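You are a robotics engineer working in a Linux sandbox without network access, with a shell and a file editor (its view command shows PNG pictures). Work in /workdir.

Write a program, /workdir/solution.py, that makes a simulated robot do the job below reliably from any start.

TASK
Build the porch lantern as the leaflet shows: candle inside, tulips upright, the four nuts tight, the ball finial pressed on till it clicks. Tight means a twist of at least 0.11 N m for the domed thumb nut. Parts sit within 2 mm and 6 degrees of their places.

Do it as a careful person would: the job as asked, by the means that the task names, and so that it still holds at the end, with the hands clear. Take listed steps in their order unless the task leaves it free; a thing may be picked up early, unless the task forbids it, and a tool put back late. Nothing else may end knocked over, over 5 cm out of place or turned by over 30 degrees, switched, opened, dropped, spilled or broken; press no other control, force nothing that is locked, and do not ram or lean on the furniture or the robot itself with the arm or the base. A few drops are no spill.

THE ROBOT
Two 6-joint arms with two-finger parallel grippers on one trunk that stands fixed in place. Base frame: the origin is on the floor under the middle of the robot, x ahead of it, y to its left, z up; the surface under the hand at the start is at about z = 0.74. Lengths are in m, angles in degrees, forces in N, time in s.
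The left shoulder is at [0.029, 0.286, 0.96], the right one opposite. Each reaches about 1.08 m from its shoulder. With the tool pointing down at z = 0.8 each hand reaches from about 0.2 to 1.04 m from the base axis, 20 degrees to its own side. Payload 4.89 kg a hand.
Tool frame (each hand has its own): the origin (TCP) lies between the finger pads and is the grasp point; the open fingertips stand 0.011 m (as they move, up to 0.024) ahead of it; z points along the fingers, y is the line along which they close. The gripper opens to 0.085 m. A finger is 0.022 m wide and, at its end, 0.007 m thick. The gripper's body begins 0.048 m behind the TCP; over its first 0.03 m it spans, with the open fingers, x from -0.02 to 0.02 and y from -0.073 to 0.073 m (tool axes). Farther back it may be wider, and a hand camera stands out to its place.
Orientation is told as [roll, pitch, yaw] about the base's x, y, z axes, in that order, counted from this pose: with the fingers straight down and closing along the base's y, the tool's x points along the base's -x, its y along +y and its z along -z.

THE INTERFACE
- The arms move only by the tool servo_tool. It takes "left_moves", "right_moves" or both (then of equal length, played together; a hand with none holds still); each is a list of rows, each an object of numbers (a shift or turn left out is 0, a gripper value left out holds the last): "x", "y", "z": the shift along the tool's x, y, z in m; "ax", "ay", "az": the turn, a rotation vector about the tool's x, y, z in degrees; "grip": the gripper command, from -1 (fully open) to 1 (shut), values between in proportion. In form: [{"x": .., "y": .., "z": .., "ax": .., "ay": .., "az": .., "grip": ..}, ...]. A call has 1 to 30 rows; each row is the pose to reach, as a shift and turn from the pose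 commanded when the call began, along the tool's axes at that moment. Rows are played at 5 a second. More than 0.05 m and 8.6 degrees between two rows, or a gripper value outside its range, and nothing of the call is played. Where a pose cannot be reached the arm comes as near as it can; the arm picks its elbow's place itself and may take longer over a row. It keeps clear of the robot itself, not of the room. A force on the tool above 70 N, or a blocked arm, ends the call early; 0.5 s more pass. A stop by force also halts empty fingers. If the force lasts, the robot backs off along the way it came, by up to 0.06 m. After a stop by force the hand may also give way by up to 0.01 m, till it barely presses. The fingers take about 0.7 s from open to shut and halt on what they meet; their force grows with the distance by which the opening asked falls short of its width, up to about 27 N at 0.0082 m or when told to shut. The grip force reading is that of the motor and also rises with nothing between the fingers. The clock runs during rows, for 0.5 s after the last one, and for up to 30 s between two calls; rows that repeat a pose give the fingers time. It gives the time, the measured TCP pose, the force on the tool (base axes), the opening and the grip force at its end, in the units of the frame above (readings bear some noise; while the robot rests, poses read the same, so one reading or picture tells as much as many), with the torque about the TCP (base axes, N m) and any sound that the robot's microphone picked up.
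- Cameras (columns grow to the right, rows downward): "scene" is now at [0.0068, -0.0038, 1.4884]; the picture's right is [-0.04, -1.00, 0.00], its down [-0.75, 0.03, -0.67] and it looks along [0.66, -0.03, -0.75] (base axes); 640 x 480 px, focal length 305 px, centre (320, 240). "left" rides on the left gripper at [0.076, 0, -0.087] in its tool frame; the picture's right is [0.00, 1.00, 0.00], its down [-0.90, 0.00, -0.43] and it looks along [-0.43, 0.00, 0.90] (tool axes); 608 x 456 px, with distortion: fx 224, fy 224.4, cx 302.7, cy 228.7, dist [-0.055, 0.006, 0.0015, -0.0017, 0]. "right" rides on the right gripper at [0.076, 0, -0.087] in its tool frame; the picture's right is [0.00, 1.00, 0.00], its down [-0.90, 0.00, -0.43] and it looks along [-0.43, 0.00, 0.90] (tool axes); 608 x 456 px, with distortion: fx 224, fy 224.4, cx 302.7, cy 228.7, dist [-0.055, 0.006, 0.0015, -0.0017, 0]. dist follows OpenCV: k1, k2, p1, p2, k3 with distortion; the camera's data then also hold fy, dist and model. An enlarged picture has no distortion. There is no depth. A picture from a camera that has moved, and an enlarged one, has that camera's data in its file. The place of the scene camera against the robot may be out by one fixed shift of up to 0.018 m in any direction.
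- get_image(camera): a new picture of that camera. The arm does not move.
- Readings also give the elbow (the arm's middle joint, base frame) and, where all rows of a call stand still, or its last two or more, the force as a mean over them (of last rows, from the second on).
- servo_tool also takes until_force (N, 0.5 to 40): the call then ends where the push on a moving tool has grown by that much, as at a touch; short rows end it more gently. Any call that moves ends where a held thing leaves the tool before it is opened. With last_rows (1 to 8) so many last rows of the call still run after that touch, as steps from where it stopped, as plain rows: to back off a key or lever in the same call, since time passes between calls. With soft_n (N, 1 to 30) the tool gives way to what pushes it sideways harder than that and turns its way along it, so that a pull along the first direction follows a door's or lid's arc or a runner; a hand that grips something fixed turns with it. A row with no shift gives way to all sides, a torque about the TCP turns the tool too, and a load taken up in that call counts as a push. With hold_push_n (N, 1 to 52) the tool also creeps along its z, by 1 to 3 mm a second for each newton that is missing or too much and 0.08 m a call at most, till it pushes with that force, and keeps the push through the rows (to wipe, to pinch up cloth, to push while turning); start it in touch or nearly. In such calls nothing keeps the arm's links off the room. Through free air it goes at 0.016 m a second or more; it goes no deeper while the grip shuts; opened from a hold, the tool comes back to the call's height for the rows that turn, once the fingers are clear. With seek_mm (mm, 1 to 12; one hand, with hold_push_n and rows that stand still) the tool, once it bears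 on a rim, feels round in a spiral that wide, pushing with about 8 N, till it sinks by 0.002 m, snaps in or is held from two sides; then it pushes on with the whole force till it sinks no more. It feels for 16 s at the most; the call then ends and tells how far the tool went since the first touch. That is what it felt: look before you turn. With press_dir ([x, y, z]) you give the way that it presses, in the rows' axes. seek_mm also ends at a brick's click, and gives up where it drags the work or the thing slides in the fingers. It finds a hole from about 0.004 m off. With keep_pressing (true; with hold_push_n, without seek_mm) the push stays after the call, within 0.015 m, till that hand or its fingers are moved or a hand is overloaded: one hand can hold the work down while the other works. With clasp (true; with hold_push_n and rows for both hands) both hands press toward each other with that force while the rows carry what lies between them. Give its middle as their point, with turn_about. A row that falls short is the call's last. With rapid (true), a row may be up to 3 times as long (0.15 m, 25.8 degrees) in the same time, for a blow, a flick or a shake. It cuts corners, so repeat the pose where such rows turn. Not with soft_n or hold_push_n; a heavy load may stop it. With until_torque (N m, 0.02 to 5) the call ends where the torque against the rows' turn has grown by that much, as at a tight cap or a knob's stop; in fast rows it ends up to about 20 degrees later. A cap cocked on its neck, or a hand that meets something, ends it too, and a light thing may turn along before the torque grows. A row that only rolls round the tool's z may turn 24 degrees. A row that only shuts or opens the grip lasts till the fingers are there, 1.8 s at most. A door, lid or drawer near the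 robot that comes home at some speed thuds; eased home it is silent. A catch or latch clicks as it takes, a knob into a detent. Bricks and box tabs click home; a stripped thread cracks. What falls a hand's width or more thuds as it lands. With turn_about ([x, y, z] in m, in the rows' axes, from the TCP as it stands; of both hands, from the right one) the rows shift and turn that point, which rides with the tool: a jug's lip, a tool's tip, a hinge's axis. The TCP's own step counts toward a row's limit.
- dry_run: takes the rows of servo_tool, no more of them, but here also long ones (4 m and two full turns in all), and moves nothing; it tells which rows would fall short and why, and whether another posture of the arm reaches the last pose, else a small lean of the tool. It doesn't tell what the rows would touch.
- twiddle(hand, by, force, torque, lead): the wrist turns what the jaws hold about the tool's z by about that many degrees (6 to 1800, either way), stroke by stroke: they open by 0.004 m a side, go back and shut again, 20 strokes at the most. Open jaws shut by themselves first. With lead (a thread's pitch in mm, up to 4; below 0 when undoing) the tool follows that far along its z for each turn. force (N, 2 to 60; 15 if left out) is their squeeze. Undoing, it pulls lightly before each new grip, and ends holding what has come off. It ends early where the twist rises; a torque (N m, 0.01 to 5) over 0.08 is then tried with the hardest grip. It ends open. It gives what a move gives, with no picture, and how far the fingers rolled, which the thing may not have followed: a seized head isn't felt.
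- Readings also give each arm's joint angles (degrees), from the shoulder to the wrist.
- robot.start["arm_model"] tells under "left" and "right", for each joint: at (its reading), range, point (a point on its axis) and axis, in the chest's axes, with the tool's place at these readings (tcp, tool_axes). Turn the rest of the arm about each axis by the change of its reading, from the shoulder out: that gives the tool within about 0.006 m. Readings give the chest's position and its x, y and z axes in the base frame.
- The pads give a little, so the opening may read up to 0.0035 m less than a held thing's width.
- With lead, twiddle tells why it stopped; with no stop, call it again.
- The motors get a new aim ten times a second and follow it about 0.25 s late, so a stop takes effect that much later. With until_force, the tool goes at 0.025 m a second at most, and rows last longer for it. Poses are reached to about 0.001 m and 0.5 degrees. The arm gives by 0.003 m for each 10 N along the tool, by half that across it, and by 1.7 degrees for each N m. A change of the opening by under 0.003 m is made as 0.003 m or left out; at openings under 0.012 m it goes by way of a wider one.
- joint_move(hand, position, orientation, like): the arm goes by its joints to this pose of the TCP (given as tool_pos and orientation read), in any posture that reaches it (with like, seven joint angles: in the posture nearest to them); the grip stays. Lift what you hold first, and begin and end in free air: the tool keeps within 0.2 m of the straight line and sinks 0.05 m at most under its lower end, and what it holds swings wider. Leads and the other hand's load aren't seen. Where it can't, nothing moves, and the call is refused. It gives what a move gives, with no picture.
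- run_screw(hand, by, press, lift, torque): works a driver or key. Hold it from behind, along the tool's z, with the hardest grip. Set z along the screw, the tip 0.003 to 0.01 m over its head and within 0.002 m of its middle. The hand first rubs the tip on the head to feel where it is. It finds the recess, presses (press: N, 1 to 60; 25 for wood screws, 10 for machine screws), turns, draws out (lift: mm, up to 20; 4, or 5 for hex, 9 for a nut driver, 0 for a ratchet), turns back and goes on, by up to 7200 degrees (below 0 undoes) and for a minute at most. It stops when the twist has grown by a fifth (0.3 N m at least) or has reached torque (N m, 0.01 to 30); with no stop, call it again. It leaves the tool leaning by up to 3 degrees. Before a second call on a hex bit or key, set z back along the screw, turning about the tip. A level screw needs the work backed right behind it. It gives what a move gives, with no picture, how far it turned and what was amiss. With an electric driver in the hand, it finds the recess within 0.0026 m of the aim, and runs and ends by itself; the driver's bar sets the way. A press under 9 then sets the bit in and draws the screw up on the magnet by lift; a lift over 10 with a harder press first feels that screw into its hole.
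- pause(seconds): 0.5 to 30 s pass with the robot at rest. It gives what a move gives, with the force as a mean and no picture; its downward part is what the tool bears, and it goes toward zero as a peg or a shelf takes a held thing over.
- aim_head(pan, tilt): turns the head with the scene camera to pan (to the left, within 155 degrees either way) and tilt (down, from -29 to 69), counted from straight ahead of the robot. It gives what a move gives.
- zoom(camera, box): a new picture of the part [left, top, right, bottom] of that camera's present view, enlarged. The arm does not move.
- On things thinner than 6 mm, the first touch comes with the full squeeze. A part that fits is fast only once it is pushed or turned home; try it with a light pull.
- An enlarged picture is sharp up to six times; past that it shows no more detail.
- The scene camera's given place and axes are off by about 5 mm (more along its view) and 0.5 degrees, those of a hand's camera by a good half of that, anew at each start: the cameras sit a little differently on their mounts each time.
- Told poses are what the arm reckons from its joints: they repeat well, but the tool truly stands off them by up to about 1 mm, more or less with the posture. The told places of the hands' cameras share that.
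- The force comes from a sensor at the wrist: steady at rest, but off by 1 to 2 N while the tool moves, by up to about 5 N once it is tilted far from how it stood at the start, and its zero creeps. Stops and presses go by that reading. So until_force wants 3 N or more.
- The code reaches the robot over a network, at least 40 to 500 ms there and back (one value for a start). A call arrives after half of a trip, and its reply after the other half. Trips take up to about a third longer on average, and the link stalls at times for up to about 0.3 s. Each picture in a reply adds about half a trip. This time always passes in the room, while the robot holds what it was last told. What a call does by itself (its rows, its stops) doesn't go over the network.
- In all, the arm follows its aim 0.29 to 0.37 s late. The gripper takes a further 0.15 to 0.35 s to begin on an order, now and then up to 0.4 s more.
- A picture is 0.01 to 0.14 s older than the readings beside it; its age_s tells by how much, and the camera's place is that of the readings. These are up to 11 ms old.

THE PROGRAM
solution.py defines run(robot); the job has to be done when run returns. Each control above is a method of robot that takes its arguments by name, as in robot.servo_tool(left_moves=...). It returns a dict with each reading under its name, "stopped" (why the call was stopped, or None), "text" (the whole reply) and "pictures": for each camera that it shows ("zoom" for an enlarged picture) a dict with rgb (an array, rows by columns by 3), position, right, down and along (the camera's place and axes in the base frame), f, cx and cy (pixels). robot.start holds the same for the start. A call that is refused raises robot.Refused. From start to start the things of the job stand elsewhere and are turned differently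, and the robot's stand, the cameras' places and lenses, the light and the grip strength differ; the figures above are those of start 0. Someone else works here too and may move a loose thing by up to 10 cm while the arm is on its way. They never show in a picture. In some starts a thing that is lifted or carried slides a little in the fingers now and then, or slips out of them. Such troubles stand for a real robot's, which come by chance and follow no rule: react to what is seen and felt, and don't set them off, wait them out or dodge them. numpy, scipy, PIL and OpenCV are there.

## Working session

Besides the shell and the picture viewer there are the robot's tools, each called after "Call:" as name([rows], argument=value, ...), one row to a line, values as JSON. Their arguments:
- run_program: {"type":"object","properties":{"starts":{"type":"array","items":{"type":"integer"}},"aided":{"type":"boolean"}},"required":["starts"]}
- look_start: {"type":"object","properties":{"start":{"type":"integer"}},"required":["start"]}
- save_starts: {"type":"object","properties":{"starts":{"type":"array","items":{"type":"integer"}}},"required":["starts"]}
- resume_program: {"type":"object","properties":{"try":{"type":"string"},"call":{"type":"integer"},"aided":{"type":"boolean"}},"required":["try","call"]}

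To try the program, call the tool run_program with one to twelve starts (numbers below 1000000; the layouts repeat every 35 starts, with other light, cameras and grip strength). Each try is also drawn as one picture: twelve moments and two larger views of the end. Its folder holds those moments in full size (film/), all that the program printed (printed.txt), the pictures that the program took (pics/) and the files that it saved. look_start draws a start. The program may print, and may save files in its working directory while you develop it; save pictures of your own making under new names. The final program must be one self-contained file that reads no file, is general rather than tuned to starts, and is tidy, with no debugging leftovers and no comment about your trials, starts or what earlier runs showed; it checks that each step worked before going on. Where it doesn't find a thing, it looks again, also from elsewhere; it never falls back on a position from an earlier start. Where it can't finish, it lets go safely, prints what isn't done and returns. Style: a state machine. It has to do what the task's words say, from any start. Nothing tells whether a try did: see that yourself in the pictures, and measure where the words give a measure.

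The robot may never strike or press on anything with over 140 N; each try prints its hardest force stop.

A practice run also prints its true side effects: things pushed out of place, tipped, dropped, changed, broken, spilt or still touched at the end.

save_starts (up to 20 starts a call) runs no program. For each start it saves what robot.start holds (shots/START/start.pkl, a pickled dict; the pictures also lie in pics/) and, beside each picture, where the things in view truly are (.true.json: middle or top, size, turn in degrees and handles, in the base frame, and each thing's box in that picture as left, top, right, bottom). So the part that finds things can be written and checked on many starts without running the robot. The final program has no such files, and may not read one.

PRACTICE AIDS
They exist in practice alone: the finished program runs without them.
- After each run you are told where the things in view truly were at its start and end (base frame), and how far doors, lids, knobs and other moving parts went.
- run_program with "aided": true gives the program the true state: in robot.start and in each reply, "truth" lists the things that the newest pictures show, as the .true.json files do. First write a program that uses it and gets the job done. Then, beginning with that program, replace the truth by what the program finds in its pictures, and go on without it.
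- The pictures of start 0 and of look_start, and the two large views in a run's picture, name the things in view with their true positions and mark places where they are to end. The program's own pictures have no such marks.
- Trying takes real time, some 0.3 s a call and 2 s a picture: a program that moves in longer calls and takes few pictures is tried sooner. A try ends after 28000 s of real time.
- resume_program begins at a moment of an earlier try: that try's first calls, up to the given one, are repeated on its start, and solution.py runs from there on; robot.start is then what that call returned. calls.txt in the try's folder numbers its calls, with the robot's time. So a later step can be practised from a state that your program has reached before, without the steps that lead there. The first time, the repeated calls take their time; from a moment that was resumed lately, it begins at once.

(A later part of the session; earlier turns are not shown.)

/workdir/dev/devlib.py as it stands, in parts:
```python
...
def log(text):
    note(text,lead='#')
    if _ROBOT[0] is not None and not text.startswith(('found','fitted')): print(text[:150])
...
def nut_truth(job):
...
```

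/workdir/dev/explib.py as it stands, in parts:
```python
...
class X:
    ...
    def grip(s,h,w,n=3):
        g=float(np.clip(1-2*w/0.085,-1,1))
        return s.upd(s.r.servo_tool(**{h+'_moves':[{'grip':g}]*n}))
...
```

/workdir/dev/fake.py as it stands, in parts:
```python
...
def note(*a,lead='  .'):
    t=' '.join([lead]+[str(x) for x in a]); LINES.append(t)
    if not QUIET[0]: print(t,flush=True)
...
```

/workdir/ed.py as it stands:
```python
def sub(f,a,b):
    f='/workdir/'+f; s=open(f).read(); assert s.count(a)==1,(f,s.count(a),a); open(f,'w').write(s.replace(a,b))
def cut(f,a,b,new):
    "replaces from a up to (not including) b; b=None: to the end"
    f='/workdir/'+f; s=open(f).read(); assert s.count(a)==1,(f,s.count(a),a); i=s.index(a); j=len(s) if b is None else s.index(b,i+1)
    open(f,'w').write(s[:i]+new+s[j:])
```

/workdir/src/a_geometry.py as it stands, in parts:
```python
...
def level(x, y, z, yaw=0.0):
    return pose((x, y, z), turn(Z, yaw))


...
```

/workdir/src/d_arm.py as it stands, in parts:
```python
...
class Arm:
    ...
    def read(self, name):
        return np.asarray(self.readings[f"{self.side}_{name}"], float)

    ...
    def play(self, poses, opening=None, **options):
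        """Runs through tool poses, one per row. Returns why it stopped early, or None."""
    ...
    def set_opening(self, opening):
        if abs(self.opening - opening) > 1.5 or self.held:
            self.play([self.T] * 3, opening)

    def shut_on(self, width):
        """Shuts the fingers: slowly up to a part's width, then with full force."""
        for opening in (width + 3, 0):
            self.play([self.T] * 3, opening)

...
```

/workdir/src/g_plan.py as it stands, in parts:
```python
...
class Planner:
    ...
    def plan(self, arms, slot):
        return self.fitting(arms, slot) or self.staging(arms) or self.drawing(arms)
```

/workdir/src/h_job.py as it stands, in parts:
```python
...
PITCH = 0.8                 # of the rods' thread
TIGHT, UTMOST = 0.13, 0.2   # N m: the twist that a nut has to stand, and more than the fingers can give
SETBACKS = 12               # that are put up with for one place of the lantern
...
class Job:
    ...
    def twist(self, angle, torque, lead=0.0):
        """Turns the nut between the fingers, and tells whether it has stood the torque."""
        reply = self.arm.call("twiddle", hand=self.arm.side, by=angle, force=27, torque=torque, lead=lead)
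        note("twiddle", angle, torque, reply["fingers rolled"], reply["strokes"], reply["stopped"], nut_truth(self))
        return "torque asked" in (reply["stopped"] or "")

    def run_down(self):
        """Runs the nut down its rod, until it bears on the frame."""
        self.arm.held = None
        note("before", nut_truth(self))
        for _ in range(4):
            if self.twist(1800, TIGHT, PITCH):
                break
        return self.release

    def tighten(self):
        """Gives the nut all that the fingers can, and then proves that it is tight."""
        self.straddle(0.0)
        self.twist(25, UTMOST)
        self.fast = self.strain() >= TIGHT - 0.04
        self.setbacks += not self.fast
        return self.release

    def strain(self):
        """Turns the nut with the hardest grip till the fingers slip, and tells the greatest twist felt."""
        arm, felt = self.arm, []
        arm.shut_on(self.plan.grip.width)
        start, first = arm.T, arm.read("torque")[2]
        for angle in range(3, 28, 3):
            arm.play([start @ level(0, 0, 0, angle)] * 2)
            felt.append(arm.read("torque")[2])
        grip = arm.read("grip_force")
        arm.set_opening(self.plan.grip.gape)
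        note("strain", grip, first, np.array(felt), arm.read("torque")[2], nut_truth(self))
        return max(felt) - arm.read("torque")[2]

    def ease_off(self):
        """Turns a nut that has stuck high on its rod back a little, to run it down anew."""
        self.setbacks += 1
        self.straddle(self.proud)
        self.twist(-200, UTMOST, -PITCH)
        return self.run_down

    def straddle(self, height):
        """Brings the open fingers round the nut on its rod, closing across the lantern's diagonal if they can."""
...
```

```bash
cd /workdir; for s in 4 13 5 2 23 11; do echo == $s; grep -E "SLID|^#|FELL|CUT|met " runs/025_start$s/log.txt | grep -v -E "found|fitted" | cut -c1-170; echo "misses:" $(grep -c "\] missed" runs/025_start$s/log.txt) "set_down:" $(grep -c "\] set_down" runs/025_start$s/log.txt); done; grep -h SLID runs/02[0-4]*/log.txt | cut -c1-150
```

```text
== 4
  . held SLID [-0.49  0.28  1.51 -0.01 -1.94 -0.03] 0.86 0.93 39 0.79 0.86
# the lantern is built
misses: 3 set_down: 8
== 13
  . held SLID [-0.08 -0.21  1.15 -0.17 -1.54  0.01] 0.78 1.0 75 0.7 0.78
  . held SLID [-0.4   0.08  3.74  0.06  1.25 -0.01] 0.79 0.99 72 0.53 0.79
  . held SLID [-0.33 -0.04  1.34  0.   -1.97 -0.02] 0.87 0.94 38 0.8 0.87
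# the lantern is built
misses: 2 set_down: 8
== 5
# locate: the holder has shifted
# grasp: the fingers missed the nut
# the nut is gone from [583. 323. 760.]
# the lantern is built
misses: 0 set_down: 7
== 2
  . held SLID [-0.24 -0.28  2.98  0.11  1.18 -0.  ] 0.83 0.97 71 0.72 0.83
  . held SLID [ 0.37 -0.08  0.4   0.06 -1.08 -0.  ] 0.78 0.97 71 0.71 0.78
  . held SLID [ 0.71  0.12  4.03  0.08 -0.51  0.01] 0.89 1.0 80 0.49 0.89
  . held SLID [-0.05  0.07  4.34  0.02 -0.39  0.1 ] 0.85 1.0 158 0.44 0.85
# locate: the nut is not where it was
# carry: the right arm stopped in row 9 (right hand): the held thing left the tool; the commanded pose is now the measured one
  . held SLID [-0.78  0.04  0.64 -0.06  0.72 -0.08] 0.85 0.85 39 0.78 0.85
# the lantern is built
misses: 1 set_down: 8
== 23
  . held SLID [-0.11 -0.07  2.04  0.01 -2.26  0.02] 0.89 0.94 38 0.78 0.89
# the lantern is built
misses: 1 set_down: 8
== 11
# the lantern is built
misses: 0 set_down: 6
  . held SLID [ 1.89  0.03 -3.23 -0.03  1.26 -0.05] 0.81 0.76 38 0.68 0.81
  . held SLID [ 1.12 -0.32 -2.4   0.26  0.64  0.  ] 0.78 0.9 62 0.67 0.78
  . held SLID [ 0.29 -0.03  4.15 -0.08 -0.02  0.04] 0.8 0.78 44 0.72 0.8
  . held SLID [-0.32 -0.06  1.38 -0.   -1.85 -0.06] 0.87 0.95 38 0.8 0.87
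  . held SLID [ 0.84 -0.09 24.36 -0.04 -0.29  0.11] 0.89 0.99 35 0.59 0.89
  . held SLID [-0.61 -0.01  2.14  0.01  0.24  0.05] 0.91 0.99 33 0.83 0.91
  . held SLID [-0.53  0.18 18.91  0.08 -0.06  0.19] 0.91 0.99 36 0.55 0.91
```

```bash
cd /workdir; cat src/c_vision.py
```

```text
# ---------------------------------------------------------------- pictures and model fitting

# For each colour: the range of red over blue, and of green over both less a share of the former.
COLOURS = {"blue": ((-0.7, -0.13), (-0.05, 0.19)), "wood": ((0.24, 0.9), (-0.06, 0.085)),
           "walnut": ((0.15, 1.2), (-0.4, -0.045)), "brass": ((0.1, 3.0), (0.09, 0.7)),
           "green": ((-0.6, 0.1), (0.16, 0.7)), "wax": ((-0.03, 0.29), (0.0, 0.15)),
           "paper": ((-0.12, 0.24), (-0.05, 0.12))}


def toned(rgb):
    """Log brightness and two log colour ratios."""
    return np.log(rgb + 14) @ np.float32([[1 / 3, 1 / 3, 1 / 3], [1, 0, -1], [-0.7, 1.4, -0.7]]).T


def told_pose(picture):
    axes = np.column_stack([picture[k] for k in ("right", "down", "along")])
    return pose(1000 * np.asarray(picture["position"]), Rotation.from_matrix(axes).as_matrix())


class View:
    """A picture without distortion, with its camera's pose and the bodies that block its sight."""

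    def __init__(self, picture, told=None, correction=np.eye(4), blockers=()):
        self.told = told_pose(picture) if told is None else told
        self.T = self.told @ correction
        self.f, self.centre = picture["f"], np.array([picture["cx"], picture["cy"]]) - 0.5
        self.rgb = np.ascontiguousarray(picture["rgb"])
        self.size = np.array(self.rgb.shape[1::-1])
        self.blockers = list(blockers)
        self.cache = {}

    @property
    def eye(self):
        return self.T[:3, 3]

    def project(self, points):
        q = (np.asarray(points) - self.eye) @ self.T[:3, :3]
        depth = np.maximum(q[..., 2], 1.0)
        return self.f * q[..., :2] / depth[..., None] + self.centre, depth

    def rays(self, pixels):
        xy = (np.asarray(pixels, float) - self.centre) / self.f
        return unit(np.concatenate([xy, np.ones_like(xy[..., :1])], axis=-1) @ self.T[:3, :3].T)

    def on_plane(self, pixels, z):
        rays = self.rays(pixels)
        return self.eye + rays * ((z - self.eye[2]) / rays[..., 2:])

    def inside(self, pixels, margin=3):
        return ((pixels >= margin) & (pixels < self.size - 1 - margin)).all(axis=-1)

    def smoothed(self, blur):
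        if blur not in self.cache:
            self.cache[blur] = cv2.GaussianBlur(self.rgb.astype(np.float32), (0, 0), blur)
        return self.cache[blur]

    def coloured(self, colour):
        """How much each pixel looks like the colour, from 0 to 1."""
        if colour not in self.cache:
            _, warm, green = cv2.split(toned(self.smoothed(1.0)))
            out = np.ones_like(warm)
            for value, (low, high), soft in zip((warm, green - 0.15 * warm), COLOURS[colour], (0.1, 0.04)):
                out *= np.clip(0.5 + np.minimum(value - low, high - value) / soft, 0, 1)
            self.cache[colour] = out
        return self.cache[colour]

    def edginess(self, shade, spread):
        """For eight edge directions: how strong an edge lies within `spread` pixels."""
        key = (shade, spread)
        if key not in self.cache:
            tones = toned(self.smoothed(1.0 if spread < 8 else 2.0)) * np.float32([shade, 1, 1])
            gx, gy = (cv2.Sobel(tones, -1, *order) / 4 for order in ((1, 0), (0, 1)))
            whole = np.sum(gx * gx + gy * gy, axis=2) + 1e-9
            strength, layers = whole / (whole + (0.08 if spread < 8 else 0.05) ** 2), []
            disc = cv2.getStructuringElement(cv2.MORPH_ELLIPSE, (2 * spread - 1,) * 2)
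            for a in np.arange(8) * np.pi / 8:
                share = np.sum((gx * np.float32(np.cos(a)) + gy * np.float32(np.sin(a))) ** 2, axis=2) / whole
                layers.append(cv2.blur(cv2.dilate(strength * share ** 4, disc), (spread | 1,) * 2))
            self.cache[key] = np.array(layers)
        return self.cache[key]

    def hidden(self, points, things):
        return hidden_from(self.eye, points, list(things) + self.blockers)


def hidden_from(eye, points, things):
    """Which points lie behind the given (solids, pose, margin)."""
    out = np.zeros(len(points), bool)
    middle = points.mean(axis=0)
    spread = np.linalg.norm(points - middle, axis=1).max()
    for solids, T, grow in things:
        back = inverse(T)
        local, own_eye, centre = apply(back, points), apply(back, eye), apply(back, middle)
        for solid in solids:
            if solid.hides(centre[None], own_eye, spread + grow + 1)[0]:
                out |= solid.hides(local, own_eye, grow)
    return out


def sample(image, pixels):
    flat = pixels.reshape(len(pixels), -1, 2).astype(np.float32)
    out = cv2.remap(image, flat, None, cv2.INTER_LINEAR, borderMode=cv2.BORDER_REPLICATE)
    return out.reshape(pixels.shape[:-1] + image.shape[2:])


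def outline(view, shape, T, others=()):
    """The visible edge samples of a part: points in its frame, pixels and edge normals."""
    local, tangents = shape.samples(apply(inverse(T), view.eye))
    points = apply(T, local)
    pixels, depth = view.project(points)
    along = view.project(points + 0.5 * tangents @ T[:3, :3].T)[0] - pixels
    keep = view.inside(pixels) & (depth > 20) & (np.linalg.norm(along, axis=1) * depth / view.f > 0.12)
    if keep.any():
        keep[keep] = ~view.hidden(points[keep], [(shape.solids, T, -0.15), *others])
    along = unit(along[keep])
    return local[keep], pixels[keep], np.c_[-along[:, 1], along[:, 0]]


@dataclass
class Edges:
    """For each sample of a model: the nearest steps in the picture across its edge."""
    view: View
    local: np.ndarray
    normals: np.ndarray
    places: np.ndarray
    strengths: np.ndarray
    scale: float

    def misses(self, T):
        return self.places - np.sum(self.view.project(apply(T, self.local))[0] * self.normals, axis=1)[:, None]

    def pull(self, T, width):
        """Miss (px) and weight of each sample, its candidate steps weighed by their nearness."""
        misses = self.misses(T)
        likely = self.strengths * np.exp(-0.5 * (misses / width) ** 2)
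        total = likely.sum(axis=1)
        return (likely * misses).sum(axis=1) / (total + 1e-9), total / (total + 0.15)

    def slopes(self, T, pivot):
        """How each miss changes as the part shifts (mm) and turns (degrees) about the pivot."""
        points = apply(T, self.local)
        pixels, depth = self.view.project(points)
        lean = np.sum((pixels - self.view.centre) * self.normals, axis=1)
        push = (np.c_[self.view.f * self.normals, -lean] / depth[:, None]) @ self.view.T[:3, :3].T
        return np.c_[push, np.radians(np.cross(points - pivot, push))]

    def support(self, T):
        width = max(1.3, 0.35 * self.scale)
        return (self.strengths * np.exp(-0.5 * (self.misses(T) / width) ** 2)).max(axis=1)


def steepest(slopes, near):
    """Where the plain colours change fastest near the given steps; on a log scale, edges seem to lie too far in the dark."""
    rows, last = np.arange(len(near))[:, None, None], slopes.shape[1] - 1
    window = slopes[rows, np.clip(near[..., None] + np.arange(-2, 3), 0, last)]
    window = np.sum(window * window[:, :, 2:3], axis=3)
    top = 1 + np.argmax(window[..., 1:4], axis=2)
    before, peak, after = (np.take_along_axis(window, top[..., None] + k, axis=2)[..., 0] for k in (-1, 0, 1))
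    return near + top - 2 + np.clip(0.5 * (before - after) / np.minimum(before - 2 * peak + after, -1e-6), -0.6, 0.6)


def find_edges(view, shape, T, reach, others=()):
    local, pixels, normals = outline(view, shape, T, others)
    if len(local) < 6:
        return None
    scale = view.f / float(np.median(view.project(apply(T, local))[1]))
    span = max(5.0, reach * scale)
    stride = max(1.0, span / 24)
    steps = np.arange(-np.ceil(span / stride) - 1, np.ceil(span / stride) + 2) * stride
    along = np.c_[normals[:, 1], -normals[:, 0]]
    smooth = view.smoothed(1.0 if stride < 1.6 else 2.0)
    lanes = [pixels[:, None] + steps[None, :, None] * normals[:, None] + side * along[:, None]
             for side in (-2.0, 0.0, 2.0)]
    profile = np.mean([sample(smooth, lane) for lane in lanes], axis=0)
    tones = toned(profile) * [shape.shade, 1, 1]
    slope = np.linalg.norm(tones[:, 2:] - tones[:, :-2], axis=2)
    before, peak, after = slope[:, :-2], slope[:, 1:-1], slope[:, 2:]
    strength = np.where((peak > before) & (peak >= after), peak ** 2 / (peak ** 2 + 0.06 ** 2), 0)
    strength *= np.sqrt(peak / (peak.max(axis=1, keepdims=True) + 1e-6))
    best = np.argsort(-strength, axis=1)[:, :5]
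    places = steps[1] + stride * steepest(profile[:, 2:] - profile[:, :-2], best + 1)
    places += np.sum(pixels * normals, axis=1)[:, None]
    return Edges(view, local, normals, places, np.take_along_axis(strength, best, axis=1), scale)


def nudged(T, step, pivot):
    R = turn(step[3:])
    return pose(pivot + R @ (T[:3, 3] - pivot) + step[:3], R @ T[:3, :3])


@dataclass
class Fit:
    T: np.ndarray
    score: float = 0.0
    count: int = 0
    colour: float = 0.0

    @property
    def merit(self):
        return self.score * min(1.0, self.colour / 0.6) * min(1.0, self.count / 25)


def colour_share(views, shape, T, others=()):
    """How much of what can be seen of the part has its colour."""
    points, shares = apply(T, shape.filling), []
    for view in views:
        pixels = view.project(points)[0]
        seen = view.inside(pixels) & ~view.hidden(points, others)
        if seen.any():
            shares.append(sample(view.coloured(shape.colour), pixels[seen][:, None])[:, 0])
    return float(np.concatenate(shares).mean()) if shares else 0.0


def fit(views, shape, guess, slack, reach, others=(), pivot=None, axes=np.eye(3)):
    """Moves a part's model from a guessed pose onto the edges in the pictures.

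    slack: how far the guess may be off along (mm) and about (degrees) the given axes.
    reach: how far (mm) to look for edges at first. pivot: the point of the part that slack is about.
    """
    T, edges = guess.copy(), []
    pivot = shape.middle if pivot is None else pivot
    frame = np.kron(np.eye(2), axes)
    stiffness = frame @ np.diag(1 / np.asarray(slack, float) ** 2) @ frame.T
    reaches = [reach]
    while reaches[-1] > 1.0:
        reaches.append(reaches[-1] * 0.5)
    for reach in reaches:
        edges = [e for e in (find_edges(v, shape, T, reach * 1.5, others) for v in views) if e]
        if not edges:
            return Fit(guess)
        for share in (0.7, 0.6, 0.5, 0.4, 0.35):
            centre = apply(T, pivot)
            off = np.r_[centre - apply(guess, pivot), rotvec(T[:3, :3] @ guess[:3, :3].T)]
            A, b = stiffness.copy(), -stiffness @ off
            if not shape.spin:
                A[3:, 3:] += 1e4 * np.outer(T[:3, 2], T[:3, 2])
            for e in edges:
                width = max(1.0, share * reach * e.scale)
                miss, weight = e.pull(T, width)
                J = e.slopes(T, centre)
                weight = weight / max(1.5, 0.5 * e.scale, width) ** 2
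                A += J.T @ (J * weight[:, None])
                b += J.T @ (weight * miss)
            T = nudged(T, np.linalg.solve(A, b), centre)
    support = np.concatenate([e.support(T) for e in edges])
    return Fit(T, float(support.mean()), len(support), colour_share(views, shape, T, others))


def look_up(view, image, places, points, layers=None):
    """Sum of an image's values at the points put at each place, and how many fell in the picture."""
    axes = view.T[:3, :3].astype(np.float32)
    q = ((places - view.eye).astype(np.float32) @ axes)[:, None] + points.astype(np.float32) @ axes
    zoom = view.f / np.maximum(q[..., 2], 1)
    u, v = ((q[..., k] * zoom + np.float32(view.centre[k] + 0.5)).astype(np.int32) for k in (0, 1))
    seen = (u >= 0) & (u < view.size[0]) & (v >= 0) & (v < view.size[1])
    u, v = u * seen, v * seen
    return ((image[v, u] if layers is None else image[layers, v, u]) * seen).sum(axis=1), seen.sum(axis=1)


def edge_layers(along):
    return np.round(np.arctan2(along[:, 0], -along[:, 1]) * 8 / np.pi).astype(int) % 8


def spread_for(view, step, depth):
    return int(np.clip(round(0.7 * step * view.f / depth), 2, 14))


def likeness(views, shape, T, step, others):
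    """How well the pictures bear out all visible edges of a part that is within a step of its place."""
    values = []
    for view in views:
        local, pixels, normals = outline(view, shape, T, others)
        if len(local):
            layers = view.edginess(shape.shade, spread_for(view, step, norm(view.eye - T[:3, 3])))
            u, v = np.round(pixels).astype(int).T
            values.append(layers[edge_layers(np.c_[normals[:, 1], -normals[:, 0]]), v, u])
    values = np.concatenate(values) if values else np.zeros(0)
    return float(values.sum() / max(len(values), 25))


def scan(views, shape, stances, places, step, keep, others=()):
    """Tries a part in each stance at each place, and returns the likeliest poses, well apart."""
    found = []
    for stance in stances:
        filling = apply(stance, shape.filling[:12])
        total, count = np.sum([look_up(v, v.coloured(shape.colour), places, filling) for v in views], axis=0)
        colour = total / np.maximum(count, 8)
        spots, colour = places[colour > 0.35], np.minimum(1, colour[colour > 0.35] / 0.7)
        if not len(spots):
            continue
        eye = apply(inverse(stance), (1, 1, 5000))
        points, tangents = shape.samples(eye)
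        tangents = tangents @ stance[:3, :3].T
        seen = ~np.any([solid.hides(points, eye, -0.15) for solid in shape.solids], axis=0)
        seen &= np.abs(tangents[:, 2]) < 0.95
        pick = np.flatnonzero(seen)[np.linspace(0, seen.sum() - 1, min(seen.sum(), 48)).astype(int)]
        points, tangents = apply(stance, points[pick]), tangents[pick]
        total, count = np.zeros(len(spots)), np.zeros(len(spots))
        for view in views:
            middle = spots.mean(axis=0) if len(places) < 2000 else view.on_plane(view.size / 2, spots[0, 2])
            pixels, depth = view.project(points + middle)
            layers = edge_layers(view.project(points + middle + tangents)[0] - pixels)
            edges = view.edginess(shape.shade, spread_for(view, step, np.median(depth)))
            part, number = look_up(view, edges, spots, points, layers)
            total, count = total + part, count + number
        score = total / np.maximum(count, 0.8 * len(points)) * colour
        for _ in range(3 * keep):
            best = int(np.argmax(score))
            if score[best] < 0.15:
                break
            found.append((score[best], colour[best], shifted(stance, spots[best])))
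            score[np.linalg.norm(spots - spots[best], axis=1) < 3 * step] = 0
    found = sorted(found, key=lambda item: -item[0])[:12 * keep]
    poses = []
    for _, _, T in sorted(found, key=lambda item: -item[1] * likeness(views, shape, item[2], step, others)):
        near = [P for P in poses if norm(apply(P, shape.middle) - apply(T, shape.middle)) < 3 * step]
        if len(near) < 3 and all(gap(P, T)[1] > 35 for P in near):
            poses.append(T)
            if len(poses) == keep:
                break
    return poses


def calibrate(views, shape, guess, correction):
    """Finds a camera's mounting error together with a level part's pose from several views of it."""
    T = guess.copy()
    stiffness = np.diag(1 / np.array([30, 30, 30, 0.1, 0.1, 30, 3, 3, 3, 0.4, 0.4, 0.4]) ** 2)
    sightings = []
    for view in views:
        view.T = view.told @ correction
        first = fit([view], shape, guess, (6, 6, 4, 0.5, 0.5, 3), 8)
        if first.score > 0.35:
            sightings.append((find_edges(view, shape, first.T, 1.5), first.T))
    if len(sightings) < max(5, len(views) - 2):
        return None, None
    marks = [(e, e.pull(own, max(1.0, 0.4 * e.scale)), own) for e, own in sightings]
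    goals = [np.sum(e.view.project(apply(own, e.local))[0] * e.normals, axis=1) + miss
             for e, (miss, _), own in marks]
    for _ in range(5):
        off = np.r_[np.zeros(3), rotvec(swing(Z, T[:3, 2])), correction[:3, 3], rotvec(correction[:3, :3])]
        A, b = stiffness.copy(), -stiffness @ off
        for (e, (_, weight), _), goal in zip(marks, goals):
            e.view.T = e.view.told @ correction
            miss = goal - np.sum(e.view.project(apply(T, e.local))[0] * e.normals, axis=1)
            own = -e.slopes(T, e.view.eye)
            J = np.c_[e.slopes(T, T[:3, 3]), own[:, :3] @ e.view.T[:3, :3], own[:, 3:] @ e.view.T[:3, :3]]
            A += J.T @ (J * weight[:, None]) / 4
            b += J.T @ (weight * miss) / 4
        step = np.linalg.solve(A, b)
        T = nudged(T, step[:6], T[:3, 3])
        correction = correction @ pose(step[6:9], turn(step[9:]))
    for view in views:
        view.T = view.told @ correction
    return correction, T
```

```bash
cd /workdir; for f in runs/0*/log.txt; do awk -v f=$f '/^ \[/{st=$0} /SLID|left the tool|slipped|not in the hand/{print f, st, substr($0,1,110)}' $f; done | sed 's/runs\///; s/\/log.txt//' | cut -c1-190; grep -l "left the tool" runs/*/printed.txt; ls runs
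```

```text
016_start13  [58 t=167 k4] grasp holder right # grasp: the right arm stopped in row 4 (right hand): the held thing left the tool; the commanded pose is now 
016_start22  [165 t=403 k43] align post left   . held SLID [-0.06  0.06 14.04  0.08  0.44  0.2 ] 0.92 0.93 83 0.42 0.92
016_start22  [227 t=538 k70] grasp panel right   . held SLID [ 0.08 -0.   23.46 -0.03  0.05  0.03] 0.96 0.99 32 0.58 0.96
016_start22  [233 t=549 k71] carry panel right # carry: the right arm stopped in row 4 (right hand): the held thing left the tool; the commanded pose is now 
016_start4  [244 t=567 k74] grasp panel right   . held SLID [-0.87  0.2   3.21  0.09  0.36  0.15] 0.87 0.96 39 0.81 0.87
021_start22  [397 t=1090 k124] set_down finial right   . held SLID [ 1.89  0.03 -3.23 -0.03  1.26 -0.05] 0.81 0.76 38 0.68 0.81
021_start22  [407 t=1114 k127] grasp finial right   . held SLID [ 1.12 -0.32 -2.4   0.26  0.64  0.  ] 0.78 0.9 62 0.67 0.78
024_start13  [217 t=507 k66] align panel right   . held SLID [ 0.29 -0.03  4.15 -0.08 -0.02  0.04] 0.8 0.78 44 0.72 0.8
024_start13  [303 t=704 k98] set_down nut right # set_down: the right arm stopped in row 16 (right hand): the held thing left the tool; the commanded pose is 
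024_start13  [322 t=764 k101] set_down nut right # set_down: the right arm stopped in row 6 (right hand): the held thing left the tool; the commanded pose is n
024_start13  [408 t=1154 k122] grasp nut left   . held SLID [-0.32 -0.06  1.38 -0.   -1.85 -0.06] 0.87 0.95 38 0.8 0.87
024_start22  [187 t=446 k56] grasp panel right   . held SLID [ 0.84 -0.09 24.36 -0.04 -0.29  0.11] 0.89 0.99 35 0.59 0.89
024_start22  [194 t=460 k57] align panel right   . held SLID [-0.61 -0.01  2.14  0.01  0.24  0.05] 0.91 0.99 33 0.83 0.91
024_start22  [245 t=577 k80] grasp panel right   . held SLID [-0.53  0.18 18.91  0.08 -0.06  0.19] 0.91 0.99 36 0.55 0.91
025_start13  [57 t=151 k3] align holder right   . held SLID [-0.08 -0.21  1.15 -0.17 -1.54  0.01] 0.78 1.0 75 0.7 0.78
025_start13  [66 t=162 k9] align holder right   . held SLID [-0.4   0.08  3.74  0.06  1.25 -0.01] 0.79 0.99 72 0.53 0.79
025_start13  [381 t=986 k114] lift nut left   . held SLID [-0.33 -0.04  1.34  0.   -1.97 -0.02] 0.87 0.94 38 0.8 0.87
025_start2  [53 t=155 k2] lift holder right   . held SLID [-0.24 -0.28  2.98  0.11  1.18 -0.  ] 0.83 0.97 71 0.72 0.83
025_start2  [57 t=165 k3] align holder right   . held SLID [ 0.37 -0.08  0.4   0.06 -1.08 -0.  ] 0.78 0.97 71 0.71 0.78
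025_start2  [148 t=370 k40] lift post left   . held SLID [ 0.71  0.12  4.03  0.08 -0.51  0.01] 0.89 1.0 80 0.49 0.89
025_start2  [279 t=680 k89] align frame left   . held SLID [-0.05  0.07  4.34  0.02 -0.39  0.1 ] 0.85 1.0 158 0.44 0.85
025_start2  [571 t=1787 k157] carry nut right # carry: the right arm stopped in row 9 (right hand): the held thing left the tool; the commanded pose is now 
025_start2  [691 t=2211 k188] set_down finial right   . held SLID [-0.78  0.04  0.64 -0.06  0.72 -0.08] 0.85 0.85 39 0.78 0.85
025_start23  [545 t=1661 k150] lift nut left   . held SLID [-0.11 -0.07  2.04  0.01 -2.26  0.02] 0.89 0.94 38 0.78 0.89
025_start4  [465 t=1294 k130] lift nut left   . held SLID [-0.49  0.28  1.51 -0.01 -1.94 -0.03] 0.86 0.93 39 0.79 0.86
runs/016_start13/printed.txt
runs/016_start22/printed.txt
runs/024_start13/printed.txt
runs/025_start2/printed.txt
001_start0
004_start0
005_start0
005_start2
005_start5
006_start0
007_start13
007_start15
007_start19
007_start2
007_start22
007_start4
008_start22
009_start0
009_start13
009_start2
009_start22
009_start4
009_start5
010_start0
010_start22
011_start22
012_start22
013_start22
014_start13
014_start22
014_start4
015_start13
015_start22
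015_start4
016_start13
016_start22
016_start4
017_start13
018_start13
019_start22
020_start22
021_start22
022_start22
023_start22
024_start13
024_start22
024_start4
024_start5
025_start11
025_start13
025_start2
025_start23
025_start4
025_start5
```

```bash
cd /workdir; for s in 4 13 2 23; do echo == $s; grep -B3 "\] missed" runs/025_start$s/log.txt | cut -c1-150 | grep -v "^--" | grep -E "lower|missed"; done; for s in 4 13 5 2 23 11; do echo == $s; grep -E "fitted (finial|roof|frame|holder|candle)|\] (press|push_home)|EXTRA" runs/025_start$s/log.txt | cut -c1-150 | tail -12; done
```

```text
== 4
  . lower True 8.25 [ 0.3 -0.4  0. ] [-0.12 -0.08 -0.01]
 [587 t=1701 k161] missed nut left
  . lower True 8.92 [ 0.4 -0.3  0.8] [-0.1  -0.13 -0.01]
 [596 t=1712 k164] missed nut left
  . lower True 9.58 [0.6 0.  0.3] [-0.21 -0.12  0.  ]
 [605 t=1723 k167] missed nut left
== 13
  . lower True 3.86 [0.2 0.6 0.7] [-0.07  0.    0.  ]
 [65 t=161 k9] missed holder right
  . lower True 7.2 [-0.6 -0.1 -1. ] [ 0.03 -0.02 -0.06]
 [651 t=2020 k174] missed roof right
== 2
  . lower True 8.75 [-0.2  0.5 -0.1] [-0.08 -0.06  0.02]
 [399 t=1093 k119] missed nut right
== 23
  . lower True 138.1 [1.3 0.2 0.8] [-0.03  0.18  0.01]
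 [183 t=430 k52] missed post left
== 4
  . fitted holder [-0.2  -0.64 -0.63 -0.37  0.65 -0.  ] 0.72 0.99 80 0.72 0.73
  . fitted candle [ 0.35 -0.84 -0.52  0.33  0.31  0.  ] 0.71 0.96 80 0.71 0.73
  . fitted frame [ 0.32  0.19 -0.29 -0.04  0.02  0.1 ] 0.86 0.95 185 0.86 0.86
  . EXTRA get_image {'taken': ''}
  . fitted roof [-0.09 -0.01  1.23 -0.08  0.12 -0.13] 0.86 0.95 184 0.86 0.86
 [698 t=2063 k193] press finial right
  . EXTRA servo_tool {'heard': 'snap'}
  . fitted finial [ 0.46  0.2   0.75 -0.45  0.15 -0.  ] 0.77 1.0 71 0.77 0.78
== 13
  . fitted holder [ 0.6   0.56 -1.34 -0.36  0.73 -0.  ] 0.68 1.0 80 0.68 0.72
  . fitted candle [-0.06 -0.33 -0.11  0.26  0.24  0.  ] 0.66 0.94 76 0.66 0.67
  . fitted frame [-0.52 -0.13 -0.33  0.12 -0.04 -0.22] 0.88 0.73 183 0.88 0.88
  . EXTRA get_image {'taken': ''}
  . fitted roof [-0.2   0.26  0.94  0.12  0.1  -0.12] 0.84 0.97 188 0.84 0.85
 [697 t=2120 k189] press finial right
  . EXTRA servo_tool {'heard': 'snap'}
  . fitted finial [ 0.29 -0.16  0.62 -0.01  0.48 -0.  ] 0.76 1.0 75 0.76 0.76
== 5
  . fitted holder [-0.53 -0.41 -0.88  0.16  0.19  0.  ] 0.58 0.99 80 0.58 0.65
  . fitted candle [ 1.07 -0.62  0.04  0.35  0.    0.  ] 0.72 0.91 80 0.72 0.72
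  . fitted frame [-0.12 -0.24 -0.42 -0.07 -0.   -0.36] 0.89 1.0 179 0.89 0.89
  . EXTRA get_image {'taken': ''}
  . fitted roof [-0.32 -0.08  1.59  0.    0.08 -0.19] 0.76 0.97 161 0.76 0.76
 [666 t=2036 k184] press finial right
  . fitted finial [ 0.86  0.34  1.6  -0.14  0.53 -0.  ] 0.78 1.0 73 0.78 0.81
 [670 t=2044 k186] push_home finial right
  . EXTRA servo_tool {'heard': 'snap'}
  . fitted finial [ 0.39  0.27  0.97 -0.02  0.51  0.  ] 0.81 1.0 68 0.81 0.82
== 2
  . fitted holder [ 0.4   0.36 -1.14 -0.3   0.67 -0.  ] 0.69 0.98 80 0.69 0.74
  . fitted candle [ 0.18  0.09 -0.31  0.32  0.16  0.  ] 0.75 0.82 80 0.75 0.75
  . fitted frame [-0.62 -0.5  -0.03  0.04  0.14 -0.08] 0.87 1.0 185 0.87 0.88
  . EXTRA get_image {'taken': ''}
  . EXTRA servo_tool {'heard': 'thud'}
  . fitted roof [-0.47 -0.33  1.02  0.05  0.19 -0.03] 0.76 0.96 150 0.76 0.75
 [716 t=2270 k195] press finial right
  . EXTRA servo_tool {'heard': 'snap'}
  . fitted finial [ 0.06 -0.09  0.79  0.08  0.5  -0.  ] 0.78 1.0 73 0.78 0.79
== 23
  . fitted holder [ 0.3  -0.19 -0.62 -0.11  0.33 -0.  ] 0.64 1.0 80 0.64 0.65
  . fitted candle [ 0.88 -0.77  0.12  0.45  0.26  0.  ] 0.69 0.88 80 0.69 0.7
  . fitted frame [-0.23 -0.31  0.02 -0.05 -0.08 -0.21] 0.88 0.99 183 0.88 0.88
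  . EXTRA get_image {'taken': ''}
  . fitted roof [-0.24 -0.55  1.14 -0.13 -0.06  0.34] 0.78 0.93 164 0.78 0.78
 [695 t=2135 k189] press finial right
  . EXTRA servo_tool {'heard': 'snap'}
  . fitted finial [ 0.18 -0.04  0.48 -0.35  0.39 -0.  ] 0.74 1.0 74 0.74 0.76
== 11
  . fitted holder [-0.46 -0.12 -0.5  -0.12  0.58 -0.  ] 0.72 0.95 80 0.72 0.73
  . fitted candle [ 0.17 -0.93 -0.79  0.26 -0.07 -0.  ] 0.69 0.9 80 0.69 0.72
  . fitted frame [-0.16 -0.02 -0.92 -0.02 -0.01 -0.31] 0.85 0.98 175 0.85 0.85
  . EXTRA get_image {'taken': ''}
  . fitted roof [ 0.48  0.1   0.56  0.08 -0.08  0.02] 0.78 0.98 163 0.78 0.79
 [619 t=1881 k176] press finial right
  . fitted finial [ 0.59  0.03  1.68 -0.07  0.57 -0.  ] 0.82 1.0 70 0.82 0.83
 [623 t=1888 k178] push_home finial right
  . EXTRA servo_tool {'heard': 'snap'}
  . fitted finial [ 0.5  -0.28  0.61 -0.16  0.31 -0.  ] 0.82 1.0 64 0.82 0.81
```

```bash
cd /workdir; python3 - <<'P'
from ed import *
f='src/h_job.py'
sub(f,'''TIGHT, UTMOST = 0.13, 0.2   # N m: the twist that a nut has to stand, and more than the fingers can give''',
'''TIGHT, SNUG, AMPLE = 0.11, 0.13, 0.15       # N m: the twist that a nut needs, the one aimed at, and the most that is tried''')
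sub(f,'''        note("twiddle", angle, torque, reply["fingers rolled"], reply["strokes"], reply["stopped"], nut_truth(self))
''','''        note("twiddle", angle, torque, reply["fingers rolled"], reply["strokes"], reply["stopped"])
''')
sub(f,'''        note("before", nut_truth(self))
''','')
sub(f,'self.twist(1800, TIGHT, PITCH)','self.twist(1800, SNUG, PITCH)')
cut(f,'    def tighten(self):','    def ease_off(self):','''    def tighten(self):
        """Turns the nut on until the wrist feels that it is tight."""
        self.straddle(0.0)
        felt = 0.0
        for angle in (30, 90, 270, 720):
            if felt < SNUG:
                self.twist(angle, AMPLE)
                felt = max(felt, self.strain())
        log(f"the nut stands {felt:.2f} N m")
        self.fast = felt >= TIGHT
        self.setbacks += not self.fast
        return self.release

    def strain(self):
        """Turns the nut in small steps with the hardest grip, and tells the greatest twist felt."""
        arm, felt = self.arm, []
        start, idle = arm.T, arm.read("torque")[2]
        arm.shut_on(self.plan.grip.width)
        for angle in range(3, 31, 3):
            arm.play([start @ level(0, 0, 0, angle)] * 2)
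            felt.append(arm.read("torque")[2])
            if felt[-1] - idle > AMPLE:
                break
        note("strain", arm.read("grip_force"), idle, np.array(felt))
        arm.set_opening(self.plan.grip.gape)
        note("unloaded", arm.read("torque")[2])
        return max(felt) - (idle + arm.read("torque")[2]) / 2

''')
sub(f,'self.twist(-200, UTMOST, -PITCH)','self.twist(-200, 2 * AMPLE, -PITCH)')
P
grep -n "def cut" -A8 ed.py; grep -n "def ease_off" -B3 -A6 src/h_job.py; cat mont.py; ls runs/025_start4 | grep -E "panel|base" | tr '\n' ' '; grep -n "measure panel" runs/025_start4/log.txt | head -3;  grep -n "locate panel" runs/025_start4/log.txt
```

```text
3:def cut(f,a,b,new):
4-    "replaces from a up to (not including) b; b=None: to the end"
5-    f='/workdir/'+f; s=open(f).read(); assert s.count(a)==1,(f,s.count(a),a); i=s.index(a); j=len(s) if b is None else s.index(b,i+1)
6-    open(f,'w').write(s[:i]+new+s[j:])
258-        note("unloaded", arm.read("torque")[2])
259-        return max(felt) - (idle + arm.read("torque")[2]) / 2
260-
261:    def ease_off(self):
262-        """Turns a nut that has stuck high on its rod back a little, to run it down anew."""
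263-        self.setbacks += 1
264-        self.straddle(self.proud)
265-        self.twist(-200, 2 * AMPLE, -PITCH)
266-        return self.run_down
267-
import sys, cv2, numpy as np
def mont(files,out,cols=2,scale=1.0,crop=None):
    ims=[cv2.imread(f) if isinstance(f,str) else f for f in files]
    if crop: ims=[i[crop[1]:crop[3],crop[0]:crop[2]] for i in ims]
    if scale!=1: ims=[cv2.resize(i,None,fx=scale,fy=scale,interpolation=cv2.INTER_AREA if scale<1 else cv2.INTER_CUBIC) for i in ims]
    h=max(i.shape[0] for i in ims); w=max(i.shape[1] for i in ims)
    rows=(len(ims)+cols-1)//cols
    o=np.zeros((rows*h,cols*w,3),np.uint8)
    for k,i in enumerate(ims):
        r,c=divmod(k,cols); o[r*h:r*h+i.shape[0],c*w:c*w+i.shape[1]]=i
        if isinstance(files[k],str):
            p=files[k].split('/'); t=p[-1][:-4] if len(p)<3 else p[-3][-10:]+'/'+p[-1][:-4]
            cv2.putText(o,t,(c*w+3,r*h+12),0,0.4,(0,255,255),1)
    cv2.imwrite(out,o)
if __name__=='__main__':
    mont(sys.argv[4:],sys.argv[1],int(sys.argv[2]),float(sys.argv[3]))
k004_base.jpg k005_base.jpg k007_base.jpg k008_base.jpg k009_base.jpg k015_base.jpg k016_base.jpg k018_base.jpg k019_base.jpg k020_base.jpg k026_base.jpg k027_base.jpg k028_base.jpg k034_base.jpg k035_base.jpg k036_base.jpg k042_base.jpg k043_base.jpg k044_base.jpg k050_base.jpg k051_base.jpg k052_base.jpg k054_panel.jpg k055_panel.jpg k056_panel.jpg k057_panel.jpg k058_base.jpg k059_base.jpg k060_base.jpg k061_panel.jpg k062_panel.jpg k063_panel.jpg k064_panel.jpg k065_panel.jpg k066_base.jpg k067_base.jpg k068_base.jpg k069_panel.jpg k070_panel.jpg k071_panel.jpg k072_panel.jpg k073_panel.jpg k074_base.jpg k075_base.jpg k076_base.jpg k077_panel.jpg k078_panel.jpg k079_panel.jpg k080_panel.jpg k081_panel.jpg k082_base.jpg k083_base.jpg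 k084_base.jpg k085_panel.jpg k090_base.jpg k091_base.jpg k092_base.jpg k102_base.jpg k103_base.jpg k104_base.jpg k106_base.jpg k107_base.jpg k121_base.jpg k122_base.jpg k123_base.jpg k125_base.jpg k126_base.jpg k140_base.jpg k141_base.jpg k142_base.jpg k144_base.jpg k145_base.jpg k159_base.jpg k160_base.jpg k162_base.jpg k163_base.jpg k165_base.jpg k166_base.jpg k168_base.jpg k169_base.jpg k170_base.jpg k172_base.jpg k173_base.jpg k179_base.jpg k180_base.jpg k181_base.jpg k191_base.jpg k192_base.jpg k193_base.jpg 159:  . measure panel [ 464.45 -184.45  748.88    0.02   -0.01   90.2 ] 0.97 0.9 98
161:  . measure panel [ 464.5  -184.43  748.84    0.02   -0.02   90.2 ] 0.96 0.94 168
181:  . measure panel [ 509.69 -184.27  748.9     0.03   -0.02   90.18] 0.97 0.89 98
158: [182 t=414 k54] locate panel right
180: [206 t=466 k62] locate panel right
202: [225 t=509 k70] locate panel right
224: [247 t=555 k78] locate panel right
```

```bash
cd /workdir; fs=""; for s in 4 13 5 2 23 11; do for k in $(grep "locate panel" runs/025_start$s/log.txt | sed 's/.* k\([0-9]*\)\].*/\1/'); do fs="$fs runs/025_start$s/$(printf k%03d $k)_panel.jpg"; done; done; python3 mont.py tmp/pan.png 6 0.36 $fs
```

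```text
(no output)
```

View /workdir/tmp/pan.png

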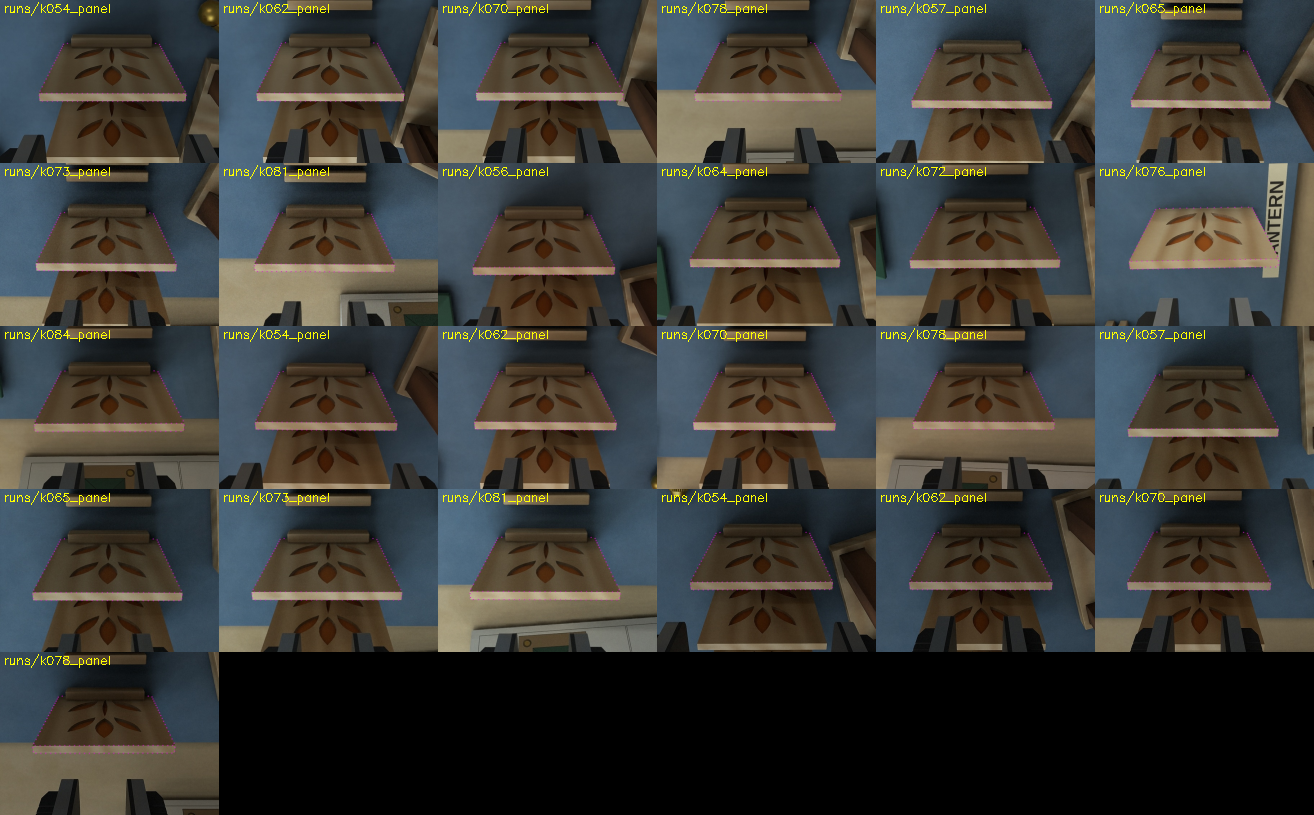

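```bash
cd /workdir; grep -v verify runs/025_start5/log.txt | awk '/k72\] /,/k84\] /' | cut -c1-200 | head -60
```

```text
 [238 t=546 k72] choose panel right
 [238 t=546 k72] locate panel right
  . measure panel [ 759.27 -111.44  749.42    0.01   -0.02   89.08] 0.97 0.88 98
  . plan stage [  0.     0.   104.43 180.     0.   180.  ] [ 759.28 -111.48  853.85  179.99    0.02  -90.92] -87.37
  . measure panel [ 759.19 -111.45  749.51   -0.     -0.04   89.11] 0.93 0.94 167
 [242 t=555 k74] grasp panel right
  . grasp 21.4 4.7 5.2 [ 0.1 -0.1  0.4] [ 0.09  0.18  0.24 -0.1   0.34 -0.09]
 [246 t=564 k74] lift panel right
  . held  [ 0.05  0.23  0.03 -0.01 -0.07  0.06] 0.93 1.0 37 0.93 0.93
 [248 t=566 k75] set_down panel right
  . held  [ 0.03  0.01  0.04 -0.04 -0.07 -0.06] 0.92 0.95 37 0.92 0.94
  . down stopped in row 12 (right hand): the force on the tool changed by as much as was asked; the commanded pose now lies on the row's line, as far along as the tool got -0.31 [0.3 0.1 0.4]
 [252 t=576 k76] leave panel right
 [254 t=580 k76] choose panel right
 [254 t=580 k76] locate panel right
  . measure panel [ 618.97 -263.16  749.39    0.08   -0.01   -0.28] 0.84 0.9 110
  . plan fit [ -1.15   0.   104.28 180.    15.   180.  ] [ 617.8  -263.31  853.67  179.91   15.01  179.7 ] 6.74
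  . measure panel [ 618.94 -263.11  749.3     0.08   -0.04   -0.28] 0.89 0.94 211
 [258 t=590 k78] grasp panel right
  . grasp 21.0 4.7 5.2 [1.  0.  1.4] [-0.02 -0.35  0.19  0.21  0.44  0.09]
 [262 t=599 k78] lift panel right
  . held  [-0.1  -0.21  0.1   0.14 -0.01  0.05] 0.87 0.91 59 0.87 0.88
 [264 t=601 k79] carry panel right
 [265 t=606 k79] align panel right
  . held  [ 0.   -0.01  0.09  0.06  0.    0.03] 0.84 1.0 59 0.84 0.84
  . lantern [-0.24  0.13  0.26  0.02  0.01 -0.04] 0.72 0.7 1077
  . align 1.15 0.28 48.65
 [268 t=609 k82] insert panel right
  . lower False 105.45 [0.8 0.3 1.2] [-0.01  0.24  0.02]
  . lower False 0.15 [ 0.2 -0.9  8. ] [0.01 0.27 0.  ]
 [270 t=618 k82] release panel right
 [272 t=622 k82] check panel right
  . lantern [ 0.12  0.13  0.05  0.01  0.   -0.03] 0.74 0.64 669
  . fitted panel [ 0.01 -0.    0.16  0.03 -0.01  0.25] 0.99 0.99 52 0.99 0.96
# fitted a panel
 [273 t=622 k84] choose panel right
```

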